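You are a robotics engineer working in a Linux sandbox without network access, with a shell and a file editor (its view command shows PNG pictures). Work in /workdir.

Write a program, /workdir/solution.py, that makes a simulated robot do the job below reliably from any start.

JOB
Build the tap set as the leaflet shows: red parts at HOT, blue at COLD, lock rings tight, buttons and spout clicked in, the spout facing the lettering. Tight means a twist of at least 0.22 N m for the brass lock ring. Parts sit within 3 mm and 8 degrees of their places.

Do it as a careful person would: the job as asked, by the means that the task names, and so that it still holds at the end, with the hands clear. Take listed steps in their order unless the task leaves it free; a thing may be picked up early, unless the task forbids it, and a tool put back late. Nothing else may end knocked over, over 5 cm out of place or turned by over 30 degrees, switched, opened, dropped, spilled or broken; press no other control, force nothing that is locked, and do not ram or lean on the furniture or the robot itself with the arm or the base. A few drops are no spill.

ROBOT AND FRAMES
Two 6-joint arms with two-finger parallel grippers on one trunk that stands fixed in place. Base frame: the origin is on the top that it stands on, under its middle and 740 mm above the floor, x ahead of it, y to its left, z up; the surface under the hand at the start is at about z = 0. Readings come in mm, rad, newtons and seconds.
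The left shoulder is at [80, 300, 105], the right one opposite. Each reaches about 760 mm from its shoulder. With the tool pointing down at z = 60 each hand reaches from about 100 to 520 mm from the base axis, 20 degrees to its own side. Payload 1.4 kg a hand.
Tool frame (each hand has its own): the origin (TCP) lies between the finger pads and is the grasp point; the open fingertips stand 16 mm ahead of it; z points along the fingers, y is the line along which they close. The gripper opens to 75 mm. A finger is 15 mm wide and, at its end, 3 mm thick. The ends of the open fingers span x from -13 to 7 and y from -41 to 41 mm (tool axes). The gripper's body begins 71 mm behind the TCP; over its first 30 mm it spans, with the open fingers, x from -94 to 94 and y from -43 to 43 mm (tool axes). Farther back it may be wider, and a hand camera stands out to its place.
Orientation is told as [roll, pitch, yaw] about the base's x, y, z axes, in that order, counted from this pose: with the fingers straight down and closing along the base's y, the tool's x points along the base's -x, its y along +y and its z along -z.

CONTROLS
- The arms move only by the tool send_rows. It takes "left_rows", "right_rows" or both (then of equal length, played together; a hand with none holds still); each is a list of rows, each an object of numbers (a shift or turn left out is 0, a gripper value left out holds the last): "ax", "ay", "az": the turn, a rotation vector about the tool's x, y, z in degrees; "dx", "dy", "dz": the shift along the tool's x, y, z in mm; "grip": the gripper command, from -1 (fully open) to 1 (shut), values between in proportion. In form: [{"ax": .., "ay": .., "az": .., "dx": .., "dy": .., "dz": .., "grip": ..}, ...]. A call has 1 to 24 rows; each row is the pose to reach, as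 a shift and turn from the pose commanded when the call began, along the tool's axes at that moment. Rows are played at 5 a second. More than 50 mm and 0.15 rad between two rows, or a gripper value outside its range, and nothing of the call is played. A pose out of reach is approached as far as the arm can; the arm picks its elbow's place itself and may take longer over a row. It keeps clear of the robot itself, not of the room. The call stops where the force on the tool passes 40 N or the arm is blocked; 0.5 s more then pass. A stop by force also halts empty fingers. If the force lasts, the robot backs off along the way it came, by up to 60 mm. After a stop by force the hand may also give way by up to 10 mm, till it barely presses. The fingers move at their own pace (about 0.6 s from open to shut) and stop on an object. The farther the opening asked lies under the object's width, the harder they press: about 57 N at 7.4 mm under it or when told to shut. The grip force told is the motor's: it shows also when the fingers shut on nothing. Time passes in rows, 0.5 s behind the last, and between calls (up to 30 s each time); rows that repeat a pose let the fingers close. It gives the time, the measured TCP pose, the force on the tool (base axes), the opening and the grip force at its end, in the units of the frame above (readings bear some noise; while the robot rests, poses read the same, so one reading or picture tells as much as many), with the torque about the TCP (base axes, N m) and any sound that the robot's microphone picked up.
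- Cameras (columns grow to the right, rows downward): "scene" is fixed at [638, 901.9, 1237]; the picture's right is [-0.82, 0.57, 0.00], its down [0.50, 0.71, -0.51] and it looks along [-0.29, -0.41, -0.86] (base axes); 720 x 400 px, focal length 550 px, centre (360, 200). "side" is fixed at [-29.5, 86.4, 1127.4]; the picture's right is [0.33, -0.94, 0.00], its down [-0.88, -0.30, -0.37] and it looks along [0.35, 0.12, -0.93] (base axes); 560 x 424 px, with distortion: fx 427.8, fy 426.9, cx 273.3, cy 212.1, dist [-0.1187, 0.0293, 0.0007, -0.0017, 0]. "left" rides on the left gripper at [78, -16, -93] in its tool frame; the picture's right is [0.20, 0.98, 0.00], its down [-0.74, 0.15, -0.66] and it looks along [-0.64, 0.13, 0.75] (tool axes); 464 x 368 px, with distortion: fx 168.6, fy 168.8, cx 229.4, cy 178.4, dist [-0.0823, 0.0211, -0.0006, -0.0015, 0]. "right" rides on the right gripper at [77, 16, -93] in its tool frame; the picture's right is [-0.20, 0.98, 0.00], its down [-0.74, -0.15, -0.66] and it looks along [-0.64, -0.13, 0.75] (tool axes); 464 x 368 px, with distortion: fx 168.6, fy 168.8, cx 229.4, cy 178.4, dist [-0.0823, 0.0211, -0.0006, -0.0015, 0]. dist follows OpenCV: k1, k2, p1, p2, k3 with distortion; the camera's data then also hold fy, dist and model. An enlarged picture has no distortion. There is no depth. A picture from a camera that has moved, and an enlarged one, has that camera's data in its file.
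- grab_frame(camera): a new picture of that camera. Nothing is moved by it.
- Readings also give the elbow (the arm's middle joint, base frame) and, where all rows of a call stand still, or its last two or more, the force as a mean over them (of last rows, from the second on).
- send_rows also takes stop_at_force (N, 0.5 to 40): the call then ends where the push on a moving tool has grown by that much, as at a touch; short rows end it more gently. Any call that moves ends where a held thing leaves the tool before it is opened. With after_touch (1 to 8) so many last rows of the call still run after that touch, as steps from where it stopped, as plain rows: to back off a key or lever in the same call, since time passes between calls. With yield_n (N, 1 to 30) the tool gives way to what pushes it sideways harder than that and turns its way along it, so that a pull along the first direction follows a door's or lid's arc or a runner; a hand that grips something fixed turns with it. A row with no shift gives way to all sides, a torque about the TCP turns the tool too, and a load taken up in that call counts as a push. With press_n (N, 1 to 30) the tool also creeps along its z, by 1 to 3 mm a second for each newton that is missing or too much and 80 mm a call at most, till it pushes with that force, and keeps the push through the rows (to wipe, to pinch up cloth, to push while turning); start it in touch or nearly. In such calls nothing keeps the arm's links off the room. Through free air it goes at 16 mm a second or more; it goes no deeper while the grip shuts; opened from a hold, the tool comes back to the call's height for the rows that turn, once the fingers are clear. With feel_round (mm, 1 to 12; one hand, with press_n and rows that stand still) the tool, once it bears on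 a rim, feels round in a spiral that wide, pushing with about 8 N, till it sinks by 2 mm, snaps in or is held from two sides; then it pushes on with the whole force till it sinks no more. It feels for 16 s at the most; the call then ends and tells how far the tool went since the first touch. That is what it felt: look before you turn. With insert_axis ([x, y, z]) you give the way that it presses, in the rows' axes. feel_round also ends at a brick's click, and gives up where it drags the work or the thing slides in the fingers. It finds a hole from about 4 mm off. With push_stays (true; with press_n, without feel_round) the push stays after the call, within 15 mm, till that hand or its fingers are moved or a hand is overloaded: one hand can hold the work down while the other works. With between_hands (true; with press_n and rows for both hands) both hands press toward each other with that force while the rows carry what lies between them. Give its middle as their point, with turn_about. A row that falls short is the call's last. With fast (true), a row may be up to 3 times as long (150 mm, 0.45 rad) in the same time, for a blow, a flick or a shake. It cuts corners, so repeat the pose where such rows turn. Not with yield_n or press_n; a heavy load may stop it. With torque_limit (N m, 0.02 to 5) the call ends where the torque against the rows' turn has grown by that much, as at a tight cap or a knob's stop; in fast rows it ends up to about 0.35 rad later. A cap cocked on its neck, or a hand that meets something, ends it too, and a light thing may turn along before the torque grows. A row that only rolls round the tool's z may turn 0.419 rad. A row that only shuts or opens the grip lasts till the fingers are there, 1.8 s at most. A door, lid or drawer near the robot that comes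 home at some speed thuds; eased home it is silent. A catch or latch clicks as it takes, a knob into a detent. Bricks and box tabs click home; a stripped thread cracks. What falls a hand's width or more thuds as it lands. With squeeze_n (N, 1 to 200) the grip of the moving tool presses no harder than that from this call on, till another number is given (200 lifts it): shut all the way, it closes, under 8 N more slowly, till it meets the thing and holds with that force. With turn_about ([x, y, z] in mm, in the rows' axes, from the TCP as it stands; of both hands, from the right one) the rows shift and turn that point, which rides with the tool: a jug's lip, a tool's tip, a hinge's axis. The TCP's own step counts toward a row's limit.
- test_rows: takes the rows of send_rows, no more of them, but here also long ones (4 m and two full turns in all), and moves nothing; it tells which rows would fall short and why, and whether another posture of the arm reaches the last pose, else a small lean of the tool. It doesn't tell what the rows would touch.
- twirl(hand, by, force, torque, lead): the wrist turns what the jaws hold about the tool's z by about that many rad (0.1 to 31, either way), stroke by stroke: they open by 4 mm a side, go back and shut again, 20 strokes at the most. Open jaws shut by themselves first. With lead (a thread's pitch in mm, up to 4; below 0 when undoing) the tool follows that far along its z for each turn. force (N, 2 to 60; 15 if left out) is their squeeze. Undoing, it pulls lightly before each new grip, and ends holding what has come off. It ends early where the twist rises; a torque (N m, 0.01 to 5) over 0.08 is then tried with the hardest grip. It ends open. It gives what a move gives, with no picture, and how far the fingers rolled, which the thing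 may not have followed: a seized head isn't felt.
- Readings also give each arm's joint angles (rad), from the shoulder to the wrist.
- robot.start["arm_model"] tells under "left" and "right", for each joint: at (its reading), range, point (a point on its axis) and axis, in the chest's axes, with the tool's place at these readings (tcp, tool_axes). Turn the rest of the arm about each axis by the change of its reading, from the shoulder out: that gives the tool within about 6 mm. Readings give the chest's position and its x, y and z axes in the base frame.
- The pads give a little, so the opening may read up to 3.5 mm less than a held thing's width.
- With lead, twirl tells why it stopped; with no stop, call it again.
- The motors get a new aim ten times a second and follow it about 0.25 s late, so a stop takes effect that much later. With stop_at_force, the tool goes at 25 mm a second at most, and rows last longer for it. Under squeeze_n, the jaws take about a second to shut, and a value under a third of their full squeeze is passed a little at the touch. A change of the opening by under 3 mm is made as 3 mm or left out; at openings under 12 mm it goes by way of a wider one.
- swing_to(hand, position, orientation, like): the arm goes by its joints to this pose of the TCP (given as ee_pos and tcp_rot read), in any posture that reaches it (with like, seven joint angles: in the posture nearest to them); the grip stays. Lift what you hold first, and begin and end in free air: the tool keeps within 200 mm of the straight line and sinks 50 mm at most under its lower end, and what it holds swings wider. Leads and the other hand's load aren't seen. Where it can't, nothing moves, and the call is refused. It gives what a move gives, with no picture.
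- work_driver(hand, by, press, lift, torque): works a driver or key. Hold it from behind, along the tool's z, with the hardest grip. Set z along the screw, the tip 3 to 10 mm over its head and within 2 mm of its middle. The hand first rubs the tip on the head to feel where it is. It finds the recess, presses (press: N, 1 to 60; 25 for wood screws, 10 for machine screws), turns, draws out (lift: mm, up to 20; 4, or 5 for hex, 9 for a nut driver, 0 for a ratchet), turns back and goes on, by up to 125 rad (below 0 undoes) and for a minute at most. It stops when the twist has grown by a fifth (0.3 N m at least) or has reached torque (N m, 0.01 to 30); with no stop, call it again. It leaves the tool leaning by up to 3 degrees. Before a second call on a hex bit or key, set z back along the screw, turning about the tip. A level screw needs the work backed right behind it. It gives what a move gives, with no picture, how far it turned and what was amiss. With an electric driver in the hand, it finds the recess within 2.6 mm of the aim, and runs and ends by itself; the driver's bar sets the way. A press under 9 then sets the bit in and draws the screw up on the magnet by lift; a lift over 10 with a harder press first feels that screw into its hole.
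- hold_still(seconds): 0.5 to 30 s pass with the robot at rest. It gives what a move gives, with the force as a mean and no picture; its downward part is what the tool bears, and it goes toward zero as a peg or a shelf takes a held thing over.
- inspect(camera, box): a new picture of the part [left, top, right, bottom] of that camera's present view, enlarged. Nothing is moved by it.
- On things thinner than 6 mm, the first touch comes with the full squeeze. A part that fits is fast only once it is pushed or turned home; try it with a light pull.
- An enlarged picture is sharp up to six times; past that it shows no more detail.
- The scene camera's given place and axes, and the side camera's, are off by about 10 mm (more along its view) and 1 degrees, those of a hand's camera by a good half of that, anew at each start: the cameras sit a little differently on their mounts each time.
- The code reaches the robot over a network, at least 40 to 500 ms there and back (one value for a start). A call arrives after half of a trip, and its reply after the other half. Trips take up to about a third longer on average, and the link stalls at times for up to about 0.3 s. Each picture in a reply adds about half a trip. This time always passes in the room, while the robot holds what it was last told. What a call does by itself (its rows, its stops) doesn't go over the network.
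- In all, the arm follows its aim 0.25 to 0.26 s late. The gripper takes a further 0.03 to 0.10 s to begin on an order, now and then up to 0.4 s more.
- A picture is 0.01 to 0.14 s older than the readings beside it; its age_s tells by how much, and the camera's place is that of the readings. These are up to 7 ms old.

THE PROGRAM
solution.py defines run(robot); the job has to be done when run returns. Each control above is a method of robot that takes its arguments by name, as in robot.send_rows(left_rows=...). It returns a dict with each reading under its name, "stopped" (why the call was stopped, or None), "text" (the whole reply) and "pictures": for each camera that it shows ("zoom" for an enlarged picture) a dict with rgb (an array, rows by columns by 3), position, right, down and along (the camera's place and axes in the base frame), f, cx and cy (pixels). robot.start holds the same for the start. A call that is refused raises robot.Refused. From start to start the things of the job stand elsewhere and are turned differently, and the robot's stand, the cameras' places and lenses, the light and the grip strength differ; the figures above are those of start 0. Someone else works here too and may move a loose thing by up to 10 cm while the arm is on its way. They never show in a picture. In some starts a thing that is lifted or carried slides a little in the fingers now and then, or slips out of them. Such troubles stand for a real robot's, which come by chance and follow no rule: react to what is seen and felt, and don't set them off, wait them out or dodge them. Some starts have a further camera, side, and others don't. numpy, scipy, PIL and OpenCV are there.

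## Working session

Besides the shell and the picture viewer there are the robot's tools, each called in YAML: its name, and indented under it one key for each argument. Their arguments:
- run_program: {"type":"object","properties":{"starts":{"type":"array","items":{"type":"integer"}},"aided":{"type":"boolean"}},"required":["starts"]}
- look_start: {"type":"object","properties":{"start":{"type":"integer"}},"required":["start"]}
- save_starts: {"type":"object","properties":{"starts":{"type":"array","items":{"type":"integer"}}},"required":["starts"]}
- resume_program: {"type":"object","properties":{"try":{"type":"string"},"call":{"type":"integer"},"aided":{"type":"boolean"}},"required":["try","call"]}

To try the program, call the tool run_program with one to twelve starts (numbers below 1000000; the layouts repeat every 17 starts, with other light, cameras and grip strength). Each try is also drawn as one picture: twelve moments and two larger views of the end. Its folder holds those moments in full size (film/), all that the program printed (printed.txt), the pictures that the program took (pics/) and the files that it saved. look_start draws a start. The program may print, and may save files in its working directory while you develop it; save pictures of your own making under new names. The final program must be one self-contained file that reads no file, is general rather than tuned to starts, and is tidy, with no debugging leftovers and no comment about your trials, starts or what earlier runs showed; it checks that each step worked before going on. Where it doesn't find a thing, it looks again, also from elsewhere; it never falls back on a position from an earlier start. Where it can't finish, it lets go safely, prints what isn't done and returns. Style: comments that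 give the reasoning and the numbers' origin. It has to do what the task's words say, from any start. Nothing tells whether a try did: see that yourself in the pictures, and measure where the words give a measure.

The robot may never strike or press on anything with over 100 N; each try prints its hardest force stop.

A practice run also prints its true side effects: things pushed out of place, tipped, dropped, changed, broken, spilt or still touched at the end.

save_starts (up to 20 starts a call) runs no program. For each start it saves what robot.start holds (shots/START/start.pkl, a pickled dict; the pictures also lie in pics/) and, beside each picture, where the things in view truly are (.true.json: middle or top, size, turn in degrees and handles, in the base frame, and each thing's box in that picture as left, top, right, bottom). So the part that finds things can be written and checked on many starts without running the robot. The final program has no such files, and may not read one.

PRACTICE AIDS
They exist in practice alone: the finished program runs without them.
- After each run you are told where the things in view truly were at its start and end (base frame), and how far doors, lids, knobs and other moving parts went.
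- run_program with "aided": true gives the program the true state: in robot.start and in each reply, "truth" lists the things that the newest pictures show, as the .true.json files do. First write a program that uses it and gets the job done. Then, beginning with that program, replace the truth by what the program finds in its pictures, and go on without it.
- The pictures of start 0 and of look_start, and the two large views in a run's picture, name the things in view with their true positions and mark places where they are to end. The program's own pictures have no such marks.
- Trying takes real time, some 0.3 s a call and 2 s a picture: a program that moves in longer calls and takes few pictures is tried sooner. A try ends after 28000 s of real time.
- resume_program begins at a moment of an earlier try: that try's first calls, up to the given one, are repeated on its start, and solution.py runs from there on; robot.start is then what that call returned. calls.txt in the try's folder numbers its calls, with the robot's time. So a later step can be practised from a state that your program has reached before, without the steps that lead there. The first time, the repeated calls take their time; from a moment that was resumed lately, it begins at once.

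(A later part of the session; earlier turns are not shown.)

```bash
cd /workdir && cat src/c_fit.py src/d_colour.py src/e_room.py
```

```text
# ----------------------------------------------------------------------------------------------
# Fitting a shape to the edges in pictures
# ----------------------------------------------------------------------------------------------

GOOD_FIT = 0.42      # the share of a shape's edges that a right fit finds is 0.5 to 0.8, a wrong one mostly under 0.35
RANDOM = np.random.default_rng(0)


def slopes(view):
    """The picture's change along its columns and rows, in lightness and two colour channels."""
    if not hasattr(view, 'slopes'):
        lab = cv2.cvtColor(view.rgb.astype(np.float32) / 255, cv2.COLOR_RGB2Lab)
        lab = cv2.GaussianBlur(lab, (0, 0), 0.9)
        view.slopes = [cv2.Sobel(lab, cv2.CV_32F, dx, 1 - dx, ksize=3) / 8 for dx in (1, 0)]
        view.grain = np.median(norm(view.slopes[0][::3, ::3], axis=-1))
    return view.slopes


def sample(image, pixels):
    flat = pixels.reshape(-1, 1, 2).astype(np.float32)
    parts = [cv2.remap(image, flat[k:k + 30000], None, cv2.INTER_LINEAR) for k in range(0, len(flat), 30000)]
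    return np.concatenate(parts).reshape(pixels.shape[:-1] + image.shape[2:])


def look_up(view, image, pixels, *layer):
    column, row = np.moveaxis(np.clip(np.round(pixels), 0, view.size - 1).astype(int), -1, 0)
    return image[(*layer, row, column)]


def contrast(view, pixels, normals):
    """From 0 to 1: how clearly an edge with this normal runs through these pixels (None: through each)."""
    gx, gy = (g if pixels is None else sample(g, pixels) for g in slopes(view))
    nx, ny = normals[..., :1], normals[..., 1:]
    across, along = (np.sqrt(np.einsum('...i,...i', g, g)) for g in (gx * nx + gy * ny, gy * nx - gx * ny))
    clear = np.maximum(across - along - 1.5 * view.grain, 0)
    return clear / (clear + 2.0), across      # 2 Lab units a pixel: a weak but plain edge


def in_sight(view, points, others):
    """Which points lie in the picture and behind none of the others, given as (shape, pose)."""
    seen = view.inside(view.project(points))
    for shape, pose in others:
        back = inv(pose)
        seen[seen] = ~shape.hides(carry(back, view.eye), carry(back, points[seen]))
    return seen


def edge_normals(view, points, tangents):
    pixels = view.project(points)
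    t = unit(view.project(points + 0.1 * tangents) - pixels)
    return pixels, np.stack([-t[..., 1], t[..., 0]], axis=-1)


class Marks:
    """A shape's edges as one view should show them, and the picture's edges near each of them."""

    def __init__(self, shape, pose, view, reach, others=()):
        self.view = view
        spacing = max(2.5 / view.scale(carry(pose, shape.middle)), shape.radius / 45)
        numbers, along = shape.edges(carry(inv(pose), view.eye), spacing)
        seen = in_sight(view, carry(pose, shape.marks(numbers, along)[0]), others)
        self.numbers, self.along, self.spacing = numbers[seen], along[seen], spacing
        self.points, tangents = shape.marks(self.numbers, self.along)
        world = carry(pose, self.points)
        self.pixels, self.normals = edge_normals(view, world, tangents @ pose[:3, :3].T)
        self.scale = view.focal[0] / ((world - view.eye) @ view.pose[:3, 2])      # pixels a millimetre
        self.spread = np.hypot(reach * self.scale, 0.6)[:, None]
        self.offsets = self.strength = np.zeros((0, 1))
        if seen.any():
            span = min(3 * self.spread.max(), 40.0)
            steps = np.arange(-span, span, 0.7)
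            clear, slope = contrast(view, self.pixels[:, None] + steps[:, None] * self.normals[:, None], self.normals[:, None])
            a, b, c = slope[:, :-2], slope[:, 1:-1], slope[:, 2:]
            self.offsets = steps[1:-1] + 0.7 * np.clip((a - c) / np.minimum(2 * (a - 2 * b + c), -1e-6), -0.5, 0.5)
            self.strength = np.where((b > a) & (b >= c), clear[:, 1:-1], 0)

    def moves(self, pose, points=None):
        """How far each mark crosses its edge, in pixels, when the shape takes this pose."""
        world = carry(pose, self.points if points is None else points)
        return np.sum((self.view.project(world) - self.pixels) * self.normals, axis=-1)

    def match(self, moves):
        """For each mark the mean offset of the edges near it, and from 0 to 1 how sure that match is."""
        weights = self.strength * np.exp(-0.5 * ((self.offsets - moves[:, None]) / self.spread) ** 2)
        total = weights.sum(axis=1)
        return (weights * self.offsets).sum(axis=1) / (total + 1e-9), total / (total + 0.15)

    @property
    def weights(self):
        # Marks within some 3 mm share their errors: 0.1 mm of the shape and 0.4 pixels of the picture.
        return min(self.spacing / 3, 1) / ((0.1 * self.scale) ** 2 + 0.4 ** 2)


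class Fit:
    """The pose in which a shape's edges lie on those of the pictures, near a guess.

    slack gives the guess's errors (3 mm and 3 degrees along the shape's own axes, or a 6 x 6 matrix of
    their inverse covariance); reaches the distances in mm over which edges are matched, pass by pass.
    """

    def __init__(self, shape, guess, views, slack, reaches=(1.5, 0.8, 0.4, 0.2), others=(), past_hand=True):
        prior = np.diag(1 / np.square(slack)) if np.ndim(slack) == 1 else slack
        nudges = np.array([step(v) for v in 0.05 * np.eye(6)])
        self.pose = guess
        for reach in reaches:
            self.marks = [Marks(shape, self.pose, view, reach, [*others, *view.own() * past_hand]) for view in views]
            jacobians = [m.moves(self.pose @ nudges).T / 0.05 for m in self.marks]
            x, back = np.zeros(6), gap(self.pose, guess)
            for _ in range(6):
                self.information, pull, hits = np.zeros((6, 6)), prior @ back, []
                for m, J in zip(self.marks, jacobians):
                    offsets, sure = m.match(J @ x)
                    weighted = J.T * sure * m.weights
                    self.information += weighted @ J
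                    pull += weighted @ offsets
                    hits.append(sure)
                x = np.linalg.solve(self.information + prior, pull)
            self.pose = self.pose @ step(x)
        hits = np.concatenate(hits)
        self.count, self.quality = len(hits), hits.sum() / (len(hits) + 5)
        self.errors = np.sqrt(np.diag(inv(self.information + prior)))


def edge_scores(shape, pose, offsets, view, tolerance, others=()):
    """For each shift of the pose (mm, base axes): the mean contrast within a tolerance (mm) of its edges."""
    scale = view.scale(carry(pose, shape.middle))
    points, tangents = shape.marks(*shape.edges(carry(inv(pose), view.eye), max(3 / scale, shape.radius / 20)))
    seen = in_sight(view, carry(pose, points), others)
    points = carry(pose, points[seen])
    normals = edge_normals(view, points, tangents[seen] @ pose[:3, :3].T)[1]
    sectors = np.round(heading(normals) / 22.5).astype(int) % 8
    pixels = view.project(points + offsets[:, None])
    values = look_up(view, edge_maps(view, int(min(tolerance * scale, 12))), pixels, sectors) * view.inside(pixels)
    return values.sum(axis=1) / (len(points) + 5)


def best_fit(shape, guesses, offsets, view, slack, tolerance=0.8, others=(), tries=2):
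    """The best of the fits that begin where the guesses, shifted by the offsets, meet the most edges."""
    found = []
    for guess in guesses:
        scores = edge_scores(shape, guess, offsets, view, tolerance, [*others, *view.own()])
        found.append((scores.max(), shift(*offsets[scores.argmax()]) @ guess))
    reaches = tolerance * np.array([1.6, 1.0, 0.6])
    starts = sorted(found, key=lambda pair: -pair[0])[:tries]
    return max((Fit(shape, pose, [view], slack, (*reaches, 0.3, 0.2), others) for _, pose in starts), key=lambda fit: fit.quality)


def likeliest_fit(shape, guess, about, spread, view, others=()):
    """The best fit near a guess that may be off by a step of about this spread at the frame 'about'. Fits are
    begun at random, farther out if none is good; a pose that is less likely has to fit better."""
    to_shape = lever(inv(about) @ guess)
    slack, fits = inv(to_shape @ np.diag(spread) ** 2 @ to_shape.T), []

    def merit(fit):
        return fit.quality - 0.035 * norm(gap(about, fit.pose @ inv(guess) @ about) / spread)

    for width in (1.0, 3.0):
        for size in np.linspace(0, width, 40):
            start = about @ step(RANDOM.normal(size=6) * spread * size) @ inv(about) @ guess
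            fits.append(Fit(shape, start, [view], slack, shape.radius ** 0.5 * np.array([0.35, 0.2, 0.1, 0.05]), others))
        if max(fits, key=merit).quality > GOOD_FIT + 0.08:
            break
    best = max(fits, key=merit)
    return Fit(shape, best.pose, [view], slack, (0.5, 0.3, 0.2), others)


def edge_maps(view, radius):
    """For eight directions of an edge, the best contrast within this many pixels."""
    maps = view.__dict__.setdefault('edge_maps', {})
    if 0 not in maps:
        normals = turn('z', np.arange(8) * 22.5)[:, :2, 0].astype(np.float32)
        maps[0] = np.array([contrast(view, None, normal)[0] for normal in normals])
    if radius not in maps:
        disc = cv2.getStructuringElement(cv2.MORPH_ELLIPSE, (2 * radius + 1,) * 2)
        maps[radius] = np.array([cv2.dilate(m, disc) for m in maps[0]])
    return maps[radius]


def grid(*spans):
    """All combinations of the values from -extent to extent, for each (extent, spacing)."""
    return np.array(list(itertools.product(*(np.arange(-(e // s), e // s + 1) * s for e, s in spans))), float)
# ----------------------------------------------------------------------------------------------
# Colours
# ----------------------------------------------------------------------------------------------

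def tones(view):
    """Warmth (red against blue), greenness and lightness of each pixel. As logarithms, shade has no
    effect on the first two."""
    if not hasattr(view, 'tones'):
        r, g, b = np.moveaxis(np.log(cv2.GaussianBlur(view.rgb.astype(np.float32), (0, 0), 0.8) + 8), -1, 0)
        view.tones = np.stack([r - b, g - (r + b) / 2, (r + g + b) / 3], axis=-1)
    return view.tones


def coloured(view, material):
    """The pixels that may show this material. Warmth and greenness are about 1.0 and -0.4 for red, -0.8
    and -0.1 for blue, 0.8 and 0.2 for brass, 0.4 and 0.14 for gold, and near 0 for the table and chrome."""
    warm, green, _ = np.moveaxis(tones(view), -1, 0)
    if material == RED:
        return (warm > 0.35) & (green < -0.14)
    if material == BLUE:
        return warm < -0.45
    if material in (BRASS, GOLD):
        return (warm > 0.22) & (green > 0.12 * warm)
    return (warm > 0.3) & (np.abs(green) < 0.15) if material == WOOD else np.abs(warm) < 0.35


def appearance(view, shape, pose, others):
    """How much of a shape's near side is in sight, and the share of the right colour on that one of its
    materials which has the least."""
    points, faces = shape.scatter(900)
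    eye, materials = carry(inv(pose), view.eye), shape.materials[faces]
    near = (np.sum(unit(eye - points) * shape.normals[faces], axis=1) > 0.3) & ~shape.hides(eye, points)
    points = carry(pose, points)
    seen = near & in_sight(view, points, others)
    pixels = view.project(points)
    picks = [(m, seen & (materials == m)) for m in set(materials) - {DARK}]
    shares = [look_up(view, coloured(view, m), pixels[pick]).mean() for m, pick in picks if pick.sum() > 4]
    return seen.sum() / near.sum(), min(shares, default=0.0)


def blobs(view, mask, z):
    """The patches of a mask: their middles (base frame) if they lie at height z, and their widths in mm."""
    count, labels, stats, middles = cv2.connectedComponentsWithStats(mask.astype(np.uint8))
    keep = (stats[:, cv2.CC_STAT_AREA] >= 6) & (np.arange(count) > 0)
    if not keep.any():
        return np.zeros((0, 3)), np.zeros(0)
    places = view.at_height(middles[keep], z)
    depth = (places - view.eye) @ view.pose[:3, 2]
    # Toward the picture's rim a pixel covers less of a thing than at its centre.
    areas = stats[keep, cv2.CC_STAT_AREA] * (depth / view.focal[0]) ** 2 * depth / norm(places - view.eye, axis=1)
    return places, np.sqrt(areas * 4 / np.pi)
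# ----------------------------------------------------------------------------------------------
# Room to move
# ----------------------------------------------------------------------------------------------

@functools.lru_cache(64)
def cloud(shape, spacing):
    return shape.scatter(int(shape.areas.sum() / spacing ** 2))[0]


def dense(shape, pose):
    return carry(pose, cloud(shape, 1.2 if shape.radius < 180 else 2.5))


@functools.lru_cache(64)
def hand_cloud(opening):
    """Points on the hand, densest at the fingertips, which come nearest to things."""
    corners = prism([*FINGER[:-1], (*FINGER[-2][:4], TIP)], DARK).skins[0][0][1:-1]
    rails = [np.linspace(a, b, n).reshape(-1, 3) for a, b, n in zip(corners[:-1], corners[1:], (2, 6, 7, 2))]
    tip = np.linspace(corners[-2:, :2].reshape(-1, 3), corners[-2:, :1:-1].reshape(-1, 3), 2).reshape(-1, 3)
    finger = np.vstack([*rails, tip, corners.mean(axis=1)]) + [0, opening / 2, 0]
    # The bulky parts count 4 mm larger than they are, since they are farther from what the camera measures.
    bulk = [shape.middle + (shape.high - shape.low + 8) / 2 * grid((1, 0.5), (1, 0.5), (1, 1)) for shape in (BODY, CAMERA, WRIST)]
    return np.vstack([finger, finger * [1, -1, 1], *bulk])


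class Heights:
    """The height of whatever stands at each place, for keeping clear of it."""

    CELL, CORNER, SIZE = 2.0, np.array([-300.0, -1100.0]), (650, 1100)

    def __init__(self, things):
        self.maps = {0: np.zeros(self.SIZE, np.float32)}
        for shape, pose in things:
            points = dense(shape, pose)
            np.maximum.at(self.maps[0], self.cells(points), points[:, 2].astype(np.float32))

    def cells(self, points):
        index = np.clip(((points[..., :2] - self.CORNER) / self.CELL).astype(int), 0, np.subtract(self.SIZE, 1))
        return index[..., 0], index[..., 1]

    def at(self, points, margin):
        """The greatest height within this margin of each point."""
        if margin not in self.maps:
            disc = cv2.getStructuringElement(cv2.MORPH_ELLIPSE, (2 * int(margin / self.CELL) + 1,) * 2)
            self.maps[margin] = cv2.dilate(self.maps[0], disc)
        return self.maps[margin][self.cells(points)]

    def clearance(self, poses, points, margin):
        """For each pose, how far the lowest of the points stays over what is within the margin."""
        placed = carry(poses, points)
        return np.min(placed[..., 2] - self.at(placed, margin), axis=-1)

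    def shows(self, eyes, points):
        """Whether nothing stands between each eye and each point."""
        ways = unit(eyes[..., None, :] - points)
        return np.all([self.at(p, 2) <= p[..., 2] + 2 for p in (points + ways * d for d in (8, 16, 28, 42, 60, 80, 110, 150))], axis=0)


class Cover:
    """What the known things hide in a view, in cells of 0.01 rad, with a rim of one cell for their errors."""

    def __init__(self, view, things):
        self.view, self.cell = view, view.focal[0] / 100
        self.depth = np.full((view.size[::-1] / self.cell).astype(int) + 1, 1e4, np.float32)
        points = np.vstack([dense(*thing) for thing in things])
        pixels = view.project(points)
        seen = view.inside(pixels, 0)
        np.minimum.at(self.depth, self.cells(pixels[seen]), norm(points[seen] - view.eye, axis=1).astype(np.float32))
        self.depth = cv2.erode(self.depth, np.ones((3, 3)))

    def cells(self, pixels):
        index = (np.clip(pixels, 0, self.view.size - 1) / self.cell).astype(int)
        return index[..., 1], index[..., 0]

    def shows(self, points, pixels):
        return self.view.inside(pixels) & (norm(points - self.view.eye, axis=-1) < self.depth[self.cells(pixels)] + 12)


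def plan_route(arm, goal, heights, points):
    """True poses from where the arm is to the goal that keep these points (tool axes) well clear."""
    a, b = arm.joints(arm.pose), arm.joints(goal)
    folded = arm.joints(arm.around(0, 200, 270, 35))
    # Two waypoints: each end drawn some way toward a high, folded posture, and a little at random.
    draws = np.random.default_rng(0).random((160, 2, 8))
    draws[0] = [0, 0.5, 0.5, 0.5, 0.5, 0.5, 0.5, 0.5]
    ends = np.array([a, b])
    vias = ends + draws[..., :1] * (folded - ends) * [0, 1, 1, 1, 0.7, 0] + (draws[..., 2:] - 0.5) * [20, 30, 30, 30, 0, 0] * draws[..., 1:2]
    knots = np.concatenate([np.tile(a, (len(vias), 1, 1)), np.clip(vias, *(arm.limits + [8, -8]).T), np.tile(b, (len(vias), 1, 1))], axis=1)
    knots[0, 1:3] = a, b
    shares = np.r_[0:1:5j, 1.1:1.9:9j, 2:3:5j]
    blend = np.maximum(1 - np.abs(shares[:, None] - np.arange(4)), 0)
    poses = arm.chain(blend @ knots)[0]
    lengths = norm(np.diff(carry(poses, [(0, 0, 0), (0, 0, -150)]), axis=1), axis=-1).mean(axis=-1)
    # The arm trails and cuts corners by up to 20 mm, and a part not yet seen may stand 76 mm high.
    placed = carry(poses, points)
    lack = sum(weight * np.maximum(level + 10 - placed[..., 2], 0).max(axis=-1)
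               for weight, level in ((1.0, heights.at(placed, 6)), (0.15, heights.at(placed, 24)), (0.03, 76.0)))
    costs = np.sum(lengths * (1 + (lack[:, 1:] + lack[:, :-1]) / 2), axis=1)
    best = arm.chain(knots[np.argmin(costs)])[0]
    return np.concatenate([arm.joint_way(A, B) for A, B in zip(best[:-1], best[1:])])
```

```bash
cd /workdir && cat src/f_calib.py src/f_search.py src/g_bench.py
```

```text
# ----------------------------------------------------------------------------------------------
# Calibration
# ----------------------------------------------------------------------------------------------

# Likely sizes of an arm's errors, in the order of Arm.set_errors: the camera's (from the robot's
# description), the motors' zeros (the wrist's are the largest), and the joints' give.
LIKELY_ERRORS = np.array([4, 4, 7, 0.6, 0.6, 0.6, 0.7, 0.4, 0.4, 3, 3, 3, 0.15, 0.15, 0.5, 0.7, 30, 30, 10, 0.7, 1.0])


def box_round(view, points, rim=12):
    """The smallest box of the picture's proportions that holds those of the points that are in view."""
    pixels = view.project(points)
    pixels = pixels[view.inside(pixels, -20)]
    if not len(pixels):
        raise Trouble('the place to look at is out of view')
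    low, high = pixels.min(axis=0) - rim, pixels.max(axis=0) + rim
    half = view.size / 2 * np.clip(np.max((high - low) / view.size), 1 / 6, 0.95)      # sharp up to six times
    middle = np.clip((low + high) / 2, half, view.size - half)
    return np.r_[middle - half, middle + half]


def zoom_on(arm, shape, pose, margin):
    corners = shape.middle + grid((1, 1), (1, 1), (1, 1)) * ((shape.high - shape.low) / 2 + margin)
    return arm.zoom(box_round(arm.lens(), carry(pose, corners), 2))


class Calibration:
    """Finds the arms' errors and the deck's place from sightings of the fingertips and of the deck."""

    def __init__(self, arms):
        self.arms, self.deck, self.fingers, self.sightings = arms, None, {}, []

    def see_fingers(self, arm):
        tips = fingers(round(arm.opening, 1), 4)
        view = arm.zoom(box_round(arm.lens(), carry(arm.pose, cloud(fingers(round(arm.opening, 1), 3), 3.0)), 25))
        offsets = grid((16, 2), (16, 2), (28, 4)) @ view.pose[:3, :3].T      # four times the likely error
        found = offsets[np.argmax(edge_scores(tips, view.hand, offsets, view, 1.2))]
        fit = Fit(tips, shift(*found) @ view.hand, [view], [4, 4, 4, 0.7, 0.7, 0.7], past_hand=False)
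        if fit.quality < 0.55:
            return False
        self.fingers[arm] = inv(view.pose) @ fit.pose
        self.solve()
        return True

    def add(self, view, fit):
        # Besides the fit's own error, the joints' play moves the deck by some 0.4 mm and 0.15 degrees.
        spread = inv(fit.information + 0.01 * np.eye(6)) * 4 + np.diag([0.4, 0.4, 0.4, 0.15, 0.15, 0.12]) ** 2
        self.sightings.append((view.arm, view.read, inv(view.pose) @ fit.pose, np.linalg.cholesky(inv(spread)).T))
        if self.deck is None:
            self.deck = shift(*fit.pose[:2, 3], DECK_HEIGHT) @ turn('z', heading(fit.pose[:, 0]))
        self.solve()

    def solve(self):
        def misfit(x):
            deck = shift(x[0], x[1], DECK_HEIGHT) @ turn('z', x[2])
            parts = []
            for arm, errors in zip(self.arms, x[3:].reshape(2, -1)):
                arm.set_errors(errors)
                # However the motors are off, the fingertips start within some millimetres of their reading.
                parts += [errors / LIKELY_ERRORS, gap(arm.first, arm.true_pose(arm.first))[:3] / 5]
                if arm in self.fingers:
                    parts.append(gap(arm.mount @ self.fingers[arm], np.eye(4)) / [0.3, 0.3, 0.3, 0.4, 0.4, 0.4])
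                own = [s[1:] for s in self.sightings if s[0] is arm]
                if own:
                    reads, seen, weights = map(np.array, zip(*own))
                    parts.append((weights @ gap(arm.true_pose(reads) @ arm.mount @ seen, deck)[..., None]).ravel())
            return np.concatenate(parts)

        place = np.zeros(3) if self.deck is None else np.r_[self.deck[:2, 3], heading(self.deck[:, 0])]
        self.result = least_squares(misfit, np.concatenate([place, *(arm.errors for arm in self.arms)]), loss='soft_l1', f_scale=2.0)
        x = self.result.x
        misfit(x)
        if self.sightings:
            self.deck = shift(x[0], x[1], DECK_HEIGHT) @ turn('z', x[2])
# ----------------------------------------------------------------------------------------------
# Telling things in pictures
# ----------------------------------------------------------------------------------------------

def climb(score, poses, about, spread):
    """The best poses, best first, that random steps lead to from these. The steps turn about a point of the
    shape and shrink from the given spread; score(poses, size) is told their size, from 1 down."""
    scores = score(poses, 1.0)
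    for kept, size in ((400, 1.0), (300, 0.8), (150, 0.6), (80, 0.45), (40, 0.3), (20, 0.2), (10, 0.12)):
        steps = RANDOM.normal(size=(kept, 6000 // kept, 6)) * spread * size
        steps[:, 0] = 0
        tried = poses[np.argsort(-scores)[:kept], None] @ shift(*about) @ step(steps) @ shift(*-np.array(about))
        scores = score(tried.reshape(-1, 4, 4), size).reshape(kept, -1)
        poses, scores = tried[np.arange(kept), scores.argmax(axis=1)], scores.max(axis=1)
    return poses[np.argsort(-scores)]


def deck_guesses(view):
    """Poses of the deck for any three brass patches that stand evenly in a row."""
    places, widths = blobs(view, coloured(view, BRASS) & (tones(view)[..., 0] > 0.6), DECK_HEIGHT + 7)
    places = places[(widths > 16) & (widths < 42) & (norm(places - view.eye, axis=1) < 600)]
    for (a, b), c, half in itertools.product(itertools.combinations(places, 2), places, (90, 270)):
        if abs(norm(a - b) - 2 * SEAT_PITCH) < 40 and norm(c - (a + b) / 2) < 12:
            yield shift(*((a + b + c) / 3 - 7 * UP)) @ turn('z', heading(b - a) + half)


def lettering(view, deck):
    """Above 0 if the lettering in front of the outer seats is red toward the deck's +y and blue toward its -y."""
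    marks, total = grid((8, 1), (12, 1), (0, 1)) + [-44, 0, 0], 0
    for side in (1, -1):
        pixels = view.project(carry(deck @ shift(y=side * SEAT_PITCH), marks))
        red, blue = (np.sum(look_up(view, coloured(view, colour), pixels) * view.inside(pixels)) for colour in (RED, BLUE))
        total += side * (red - blue)
    return total


def find_leaflet(covers, deck):
    """The leaflet stands behind the deck and is much lighter than the table: its pose and that contrast,
    from pairs of points just inside and outside its foot and the lower parts of its sides."""
    x, slope = np.linspace(-195, 195, 14), np.array([0, 0.575, 0.818])
    pairs = [((u, -96.5, 0) + 9 * slope, (u, -106, 0)) for u in x]
    pairs += [((side * 201, -96.5, 0) + up * slope, (side * 219, -96.5, 0) + up * slope) for side in (-1, 1) for up in (15, 30, 45, 60, 75, 90)]

    def score(poses, size):
        points, total = carry(poses, np.reshape(pairs, (-1, 3))), 0
        for cover in covers:
            pixels = cover.view.project(points)
            light, seen = look_up(cover.view, tones(cover.view)[..., 2], pixels), cover.shows(points, pixels)
            total += np.mean(np.clip(light[:, ::2] - light[:, 1::2], -0.3, 0.3) * seen[:, ::2] * seen[:, 1::2], axis=1)
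        return total / len(covers)

    x, y, yaw = RANDOM.uniform([140, -450, -130], [480, 450, -50], (30000, 3)).T
    best = climb(score, shift(deck[0, 3] + x, deck[1, 3] + y) @ turn('z', yaw), (0, -96.5, 0), [25, 5, 0, 0, 0, 2.5])[0]
    return best, score(best[None], 0)[0]


TUBE = np.concatenate([shift(z=[5, 14, 34, 47, 60, 73]), along_spout(np.arange(5, 145, 19)), along_spout(SPOUT_ARC) @ shift(z=[4, 10])])
TUBE_RADII = np.r_[8.9, 8.9, [10.5] * 12, 12, 12]


def spouts_on(view, ray, count=50000):
    """Poses of the spout with some part of its tube on this ray, lying flat or leaning on something."""
    yaws, rolls = RANDOM.uniform(0, 360, (2, count))
    rolls = np.where(np.arange(count) % 3, rolls, rolls // 180 * 180 + RANDOM.normal(0, 8, count))
    poses = turn('z', yaws) @ turn('x', RANDOM.normal(90, 14, count)) @ turn('z', rolls)
    points = carry(poses, TUBE[:, :3, 3])
    anchors = points[np.arange(count), RANDOM.integers(len(TUBE), size=count)]
    heights = anchors[:, 2] - points[..., 2].min(axis=1) + 9 + RANDOM.exponential(4, count)
    return shift(*(view.on_ray(ray, heights) - anchors).T) @ poses


def spouts_in(holder, count=3000):
    """Poses of the spout standing in one of the block's three holes."""
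    holes = shift(y=RANDOM.choice([-68, 0, 68], count), z=HOLE_FLOOR) @ turn('z', RANDOM.uniform(0, 360, count))
    return holder @ holes @ step(RANDOM.normal(size=(count, 6)) * [3, 3, 1, 2, 2, 0])


def find_spout(cover, heights, poses, spread=1.0):
    """The best poses of the spout near these, and the score of the first: edges along both sides of its
    tube, gold at both its ends, and none of it inside the table or another thing."""
    view = cover.view
    gold = coloured(view, GOLD).astype(np.float32)

    def score(poses, size):
        points = carry(poses, TUBE[:, :3, 3])
        scale = view.scale(np.median(points[:, 8], axis=0))
        sight = unit(points - view.eye)
        aside = np.cross(TUBE[:, :3, 2] @ np.swapaxes(poses[:, :3, :3], 1, 2), sight)
        one, other = (view.project(points + side * TUBE_RADII[:, None] * unit(aside)) for side in (1, -1))
        sectors, middles = np.round(heading(one - other) / 22.5).astype(int) % 8, (one + other) / 2
        maps, seen = edge_maps(view, int(min(3.5 * size * scale + 0.5, 12))), cover.shows(points, middles)
        a, b = look_up(view, maps, one, sectors), look_up(view, maps, other, sectors)
        colour = np.where(seen, look_up(view, cv2.GaussianBlur(gold, (0, 0), (2 + 3 * size) * scale), middles), 0.25)
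        # Seen end-on, or with one leg behind the other, several places on the tube would claim the same pixels.
        edges = np.mean(np.where(seen, (a + b + np.minimum(a, b)) / 3, 0.15) * norm(aside, axis=-1), axis=1)
        apart = np.clip(np.abs(np.sum(poses[:, :3, 1] * sight[:, 8], axis=1)) / 0.3, 0.5, 1)
        floors = heights.at(points, 0) * (np.arange(len(TUBE)) > 1)      # the spigot may stand in a hole
        free = points[..., 2] - floors - TUBE_RADII
        misplaced = 0.08 * np.clip(-free - 5, 0, 15).mean(axis=1) + 0.01 * np.maximum(free.min(axis=1) - 8, 0)
        return apart * (edges + 0.3 * colour[:, [0, 1, -2, -1]].mean(axis=1)) - 0.1 * colour[:, 3:-3].mean(axis=1) - misplaced

    poses = climb(score, poses, SPOUT.shape.middle, spread * np.array([4, 6, 4, 6, 4, 6]))
    return poses, score(poses[:1], 0.12)[0]


def refit_spout(cover, heights, guess, others):
    """The best fit of the spout within some 10 mm and 10 degrees of a guess."""
    about = shift(*SPOUT.shape.middle)
    poses = find_spout(cover, heights, guess @ about @ step(RANDOM.normal(size=(8000, 6)) * 5) @ inv(about), 0.6)[0]
    return max((Fit(SPOUT.shape, pose, [cover.view], [4] * 6, (2, 1.2, 0.7, 0.4), others) for pose in poses[:3]), key=lambda fit: fit.quality)


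def find_resting(kind, rest, view, ray, level, others, span=21.0):
    """The best fit of a thing that rests in this way on a surface, with its middle near this ray."""
    place = view.on_ray(ray, level + carry(rest, kind.shape.middle)[2])
    period = kind.period if abs(rest[2, 2]) > 0.99 else 360
    guesses = shift(*place[:2], level) @ turn('z', np.arange(0, period or 1, 6 if kind is BLOCK else 10)) @ rest
    stride = span / 14
    tilt = 1.0 if rest[2, 2] > 0.99 else 4.0
    return best_fit(kind.shape, guesses, grid((span, stride), (span, stride), (0, 1)), view, [3, 3, 3, tilt, tilt, 5], 0.8 * stride, others)
# ----------------------------------------------------------------------------------------------
# What is known of the table, and the choice of grips
# ----------------------------------------------------------------------------------------------

POLE = lathe([(0, 0), (55, 0), (55, 20), (35, 20), (35, 700), (0, 700)], DARK).moved(shift(x=10))
FOOT = block(-38, 38, -102, 102, 0, 4, DARK) + lathe([(0, 4), (38, 4), (38, 150), (0, 150)], DARK)
HOVER, LIFT = 45.0, 35.0      # mm: where a part is looked at before the grip, and how far it is raised after it


def raised(arm, tools):
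    """The poses after lifting: straight up, and also back where the arm is at full stretch."""
    up = shift(z=LIFT) @ tools
    return np.where((arm.room(up) > 3)[..., None, None], up, up @ shift(z=-30))


def backed(arm, tools, distance):
    """The poses after drawing the open fingers off a part: along themselves, or upward where the arm would
    fold up too far. Either way runs along the pads."""
    ways = np.array([tools[..., 2, :3] * 0 - UP, unit(tools[..., 2, :3] * [1, 0, 1])])
    along, upward = arm.room(tools @ shift(*np.moveaxis(HOVER * ways, -1, 0)))
    way = np.where(((along < 12) & (upward > along + 2))[..., None], ways[1], ways[0])
    return tools @ shift(*np.moveaxis(np.multiply.outer(distance, way), -1, 0))


class Bench:
    def __init__(self, robot):
        self.link = Link(robot)
        self.arms = [Arm(self.link, name) for name in ('left', 'right')]
        self.main = self.deck = None      # the arm nearer to the deck fits all parts; the other passes it the far ones
        self.things, self.hot_side = [], 0
        self.busy = None           # the arm at work and the part that it deals with
        self.failed_grips = []     # (arm, pose of the tool)

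    def other(self, arm):
        return self.arms[arm is self.arms[0]]

    def standing(self, without=None):
        """All that stands on the table, as (shape, pose)."""
        loads = [arm.load for arm in self.arms]
        found = [(POLE, np.eye(4))] + [(FOOT, shift(*arm.base[:2])) for arm in self.arms]
        found += [(thing.shape, thing.pose) for thing in self.things if thing is not without and thing not in loads]
        return found + [(DECK, self.deck)] * (self.deck is not None)

    def parked(self, arm):
        """Where an arm waits. The main arm swings outward, so the other can get at parts close to its foot."""
        return arm.around(95, 340, 260, 30) if arm is self.main else arm.around(0, 190, 260, 30)

    def heights(self, arm, without=None):
        """What this arm has to keep clear of; that includes the other arm, parked."""
        other = self.other(arm)
        hand = self.parked(other)
        return Heights(self.standing(without) + other.limbs(hand) + [(shape, hand) for shape in (fingers(75), BODY, CAMERA, WRIST)])

    def pose_costs(self, arm, tools, openings, heights, backs=(0,)):
        """A cost for each pose of the tool, about in degrees of lean; infinite where it cannot be taken.
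        Each must also be free when the fingers are drawn off by the given distances."""
        costs = angle(tools[:, :3, 2], -UP) + 0.15 * np.abs(arm.joints(tools)[:, 5])      # little roll of the wrist
        openings = np.broadcast_to(openings, len(tools))
        for poses in backed(arm, tools, backs):
            room = arm.room(poses)
            costs += np.where(room > 3, np.maximum(15 - room, 0) / len(backs), np.inf)
            for opening in np.unique(openings):
                left = np.flatnonzero(np.isfinite(costs) & (openings == opening))
                for part in np.array_split(left, len(left) // 1000 + 1):
                    points = carry(poses[part], hand_cloud(opening))
                    touch, *near = (np.max(heights.at(points, margin) - points[..., 2], axis=-1) for margin in (0, 2, 6, 14))
                    costs[part] += np.where(touch < -0.8, [8, 3, 1] @ np.clip(np.add(near, [[0.8], [2.5], [0]]), 0, 10), np.inf)
        return costs

    def best_grips(self, arm, thing, extra=0.0):
        """The numbers of a thing's grips that this arm can make where the thing is now, and their costs, best
        first. They are tried in the order of their own costs (plus the extra ones) till there are enough."""
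        grips, widths, own = thing.kind.grips
        tools, own, heights = thing.pose @ grips, own + extra, self.heights(arm, thing)
        leans = angle(tools[:, :3, 2], -UP)
        order, costs = np.argsort(own + leans), np.full(len(own), np.inf)
        order = order[leans[order] < 61]
        for part in np.array_split(order, len(order) // 1500 + 1):
            if np.sum(costs < own[part[0]] + leans[part[0]] + 25) > 500:
                break
            costs[part] = own[part] + self.pose_costs(arm, tools[part], opening_for(widths[part]), heights, (0, HOVER / 2, HOVER))
            costs[part] += np.where(arm.room(raised(arm, tools[part])) > 3, 0, np.inf)
            for failed in [tool for owner, tool in self.failed_grips if owner is arm]:
                apart = gap(failed, tools[part])
                costs[part] += 80 * np.exp(-(norm(apart[:, :3], axis=1) / 20) ** 2 - (norm(apart[:, 3:], axis=1) / 30) ** 2)
        order = np.argsort(costs)[:np.isfinite(costs).sum()]
        order = order[self.allowed(arm, tools[order])]
        return order, costs[order]

    @staticmethod
    def allowed(arm, tools):
        """Which of these grips, given best first, the robot allows. It is asked only about those near the arm's
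        foot, and each answer is taken for all grips within 7 degrees, till six are allowed."""
        good = norm(tools[:, :2, 3] - arm.base[:2], axis=1) > 250
        unknown, answers = ~good, []
        while unknown.any() and sum(answers) < 6 and len(answers) < 60:
            tool = tools[unknown.argmax()]
            alike = unknown & (norm(gap(tool, tools)[:, 3:], axis=1) < 7)
            answers.append(arm.allows([backed(arm, tool, HOVER), tool, raised(arm, tool)]))
            good[alike], unknown[alike] = answers[-1], False
        return good

    def seat_costs(self, kind, y, grips, opening, heights):
        """For each grip and each turn of the part on its seat, the cost of fitting it."""
        frames = self.deck @ shift(y=y) @ kind.turns
        tools = (frames @ grips[:, None]).reshape(-1, 4, 4)
        costs = self.pose_costs(self.main, shift(z=kind.home) @ tools, opening, heights, (0, 25))
        left = np.flatnonzero(np.isfinite(costs))
        if len(left):
            room = self.main.room(shift(z=kind.over) @ tools[left])
            costs[left] += np.where(room > 3, np.maximum(10 - room, 0), np.inf)
        return costs.reshape(len(grips), -1)

    def direct_grip(self, thing, y):
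        """The cost and the number of the best grip with which the main arm can both take a part and fit it."""
        numbers, costs = self.best_grips(self.main, thing)
        grips, widths, _ = thing.kind.grips
        heights, best = self.heights(self.main, thing), (np.inf, None)
        for first in range(0, min(len(numbers), 1200), 40):
            if costs[first] > best[0] - 10:
                break
            chosen = numbers[first:first + 40]
            totals = costs[first:first + 40] + 0.7 * self.seat_costs(thing.kind, y, grips[chosen], opening_for(widths.max()), heights).min(axis=1)
            if totals.min() < best[0]:
                best = totals.min(), chosen[totals.argmin()]
        return best

    def awkwardness(self, kind, poses):
        """How badly a part would lie for the main arm. Best is upright and 330 mm from its base; a part on
        its side should point its underside away, since the fingers lean that way to turn it upright."""
        away = carry(poses, kind.shape.middle[None])[:, 0, :2] - self.main.base[:2]
        tilt = angle(poses[:, :3, 2], UP)
        askew = np.abs(wrap(heading(-poses[:, :3, 2]) - heading(away))) * np.sin(np.radians(tilt))
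        return 3 * tilt + 0.4 * np.abs(norm(away, axis=-1) - 330) + 0.6 * askew

    def resting_place(self, arm, thing, grips, costs):
        """The best of many free places on the table at which the arm can set a part down with one of these
        grips: its cost, the number of the grip and the part's pose."""
        kind, count, heights = thing.kind, 12000, self.heights(arm, thing)
        middle = (self.main.base[1] if arm is self.main else 0.0) * 0.7
        places = shift(RANDOM.uniform(130, 480, count), RANDOM.uniform(-330, 330, count) + middle)
        poses = places @ turn('z', RANDOM.uniform(0, 360, count)) @ np.array(kind.rests)[RANDOM.integers(len(kind.rests), size=count)]
        chosen = RANDOM.integers(len(grips), size=count)
        outline = carry(poses, cloud(kind.shape, kind.shape.radius / 3))
        free = np.flatnonzero((heights.at(outline, 24).max(axis=-1) == 0) & ((poses @ grips[chosen])[:, 2, 2] < -0.5))
        if not len(free):
            return np.inf, None, None
        poses, chosen, outline = poses[free], chosen[free], outline[free]
        opening = opening_for(kind.grips[1].max())
        totals = costs[chosen] + self.pose_costs(arm, poses @ grips[chosen], opening, heights, (0, HOVER)) + self.awkwardness(kind, poses)
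        totals += np.where(arm.room(shift(z=LIFT) @ poses @ grips[chosen]) > 3, 0, np.inf)
        totals += 0.6 * np.minimum(heights.at(outline, 60).max(axis=-1), 60)      # room for the next grip
        return totals.min(), chosen[totals.argmin()], poses[totals.argmin()]

    def better_place(self, thing):
        """A move that leaves a part lying better for the main arm: the cost of its grip, the arm, the grip's
        number and the part's new pose."""
        best, move = np.inf, (np.inf, None, None, None)
        for arm in self.arms:
            numbers, costs = (values[:500] for values in self.best_grips(arm, thing))
            if len(numbers):
                total, k, pose = self.resting_place(arm, thing, thing.kind.grips[0][numbers], costs)
                if total < best:
                    best, move = total, (costs[k], arm, numbers[k], pose)
        return move
```

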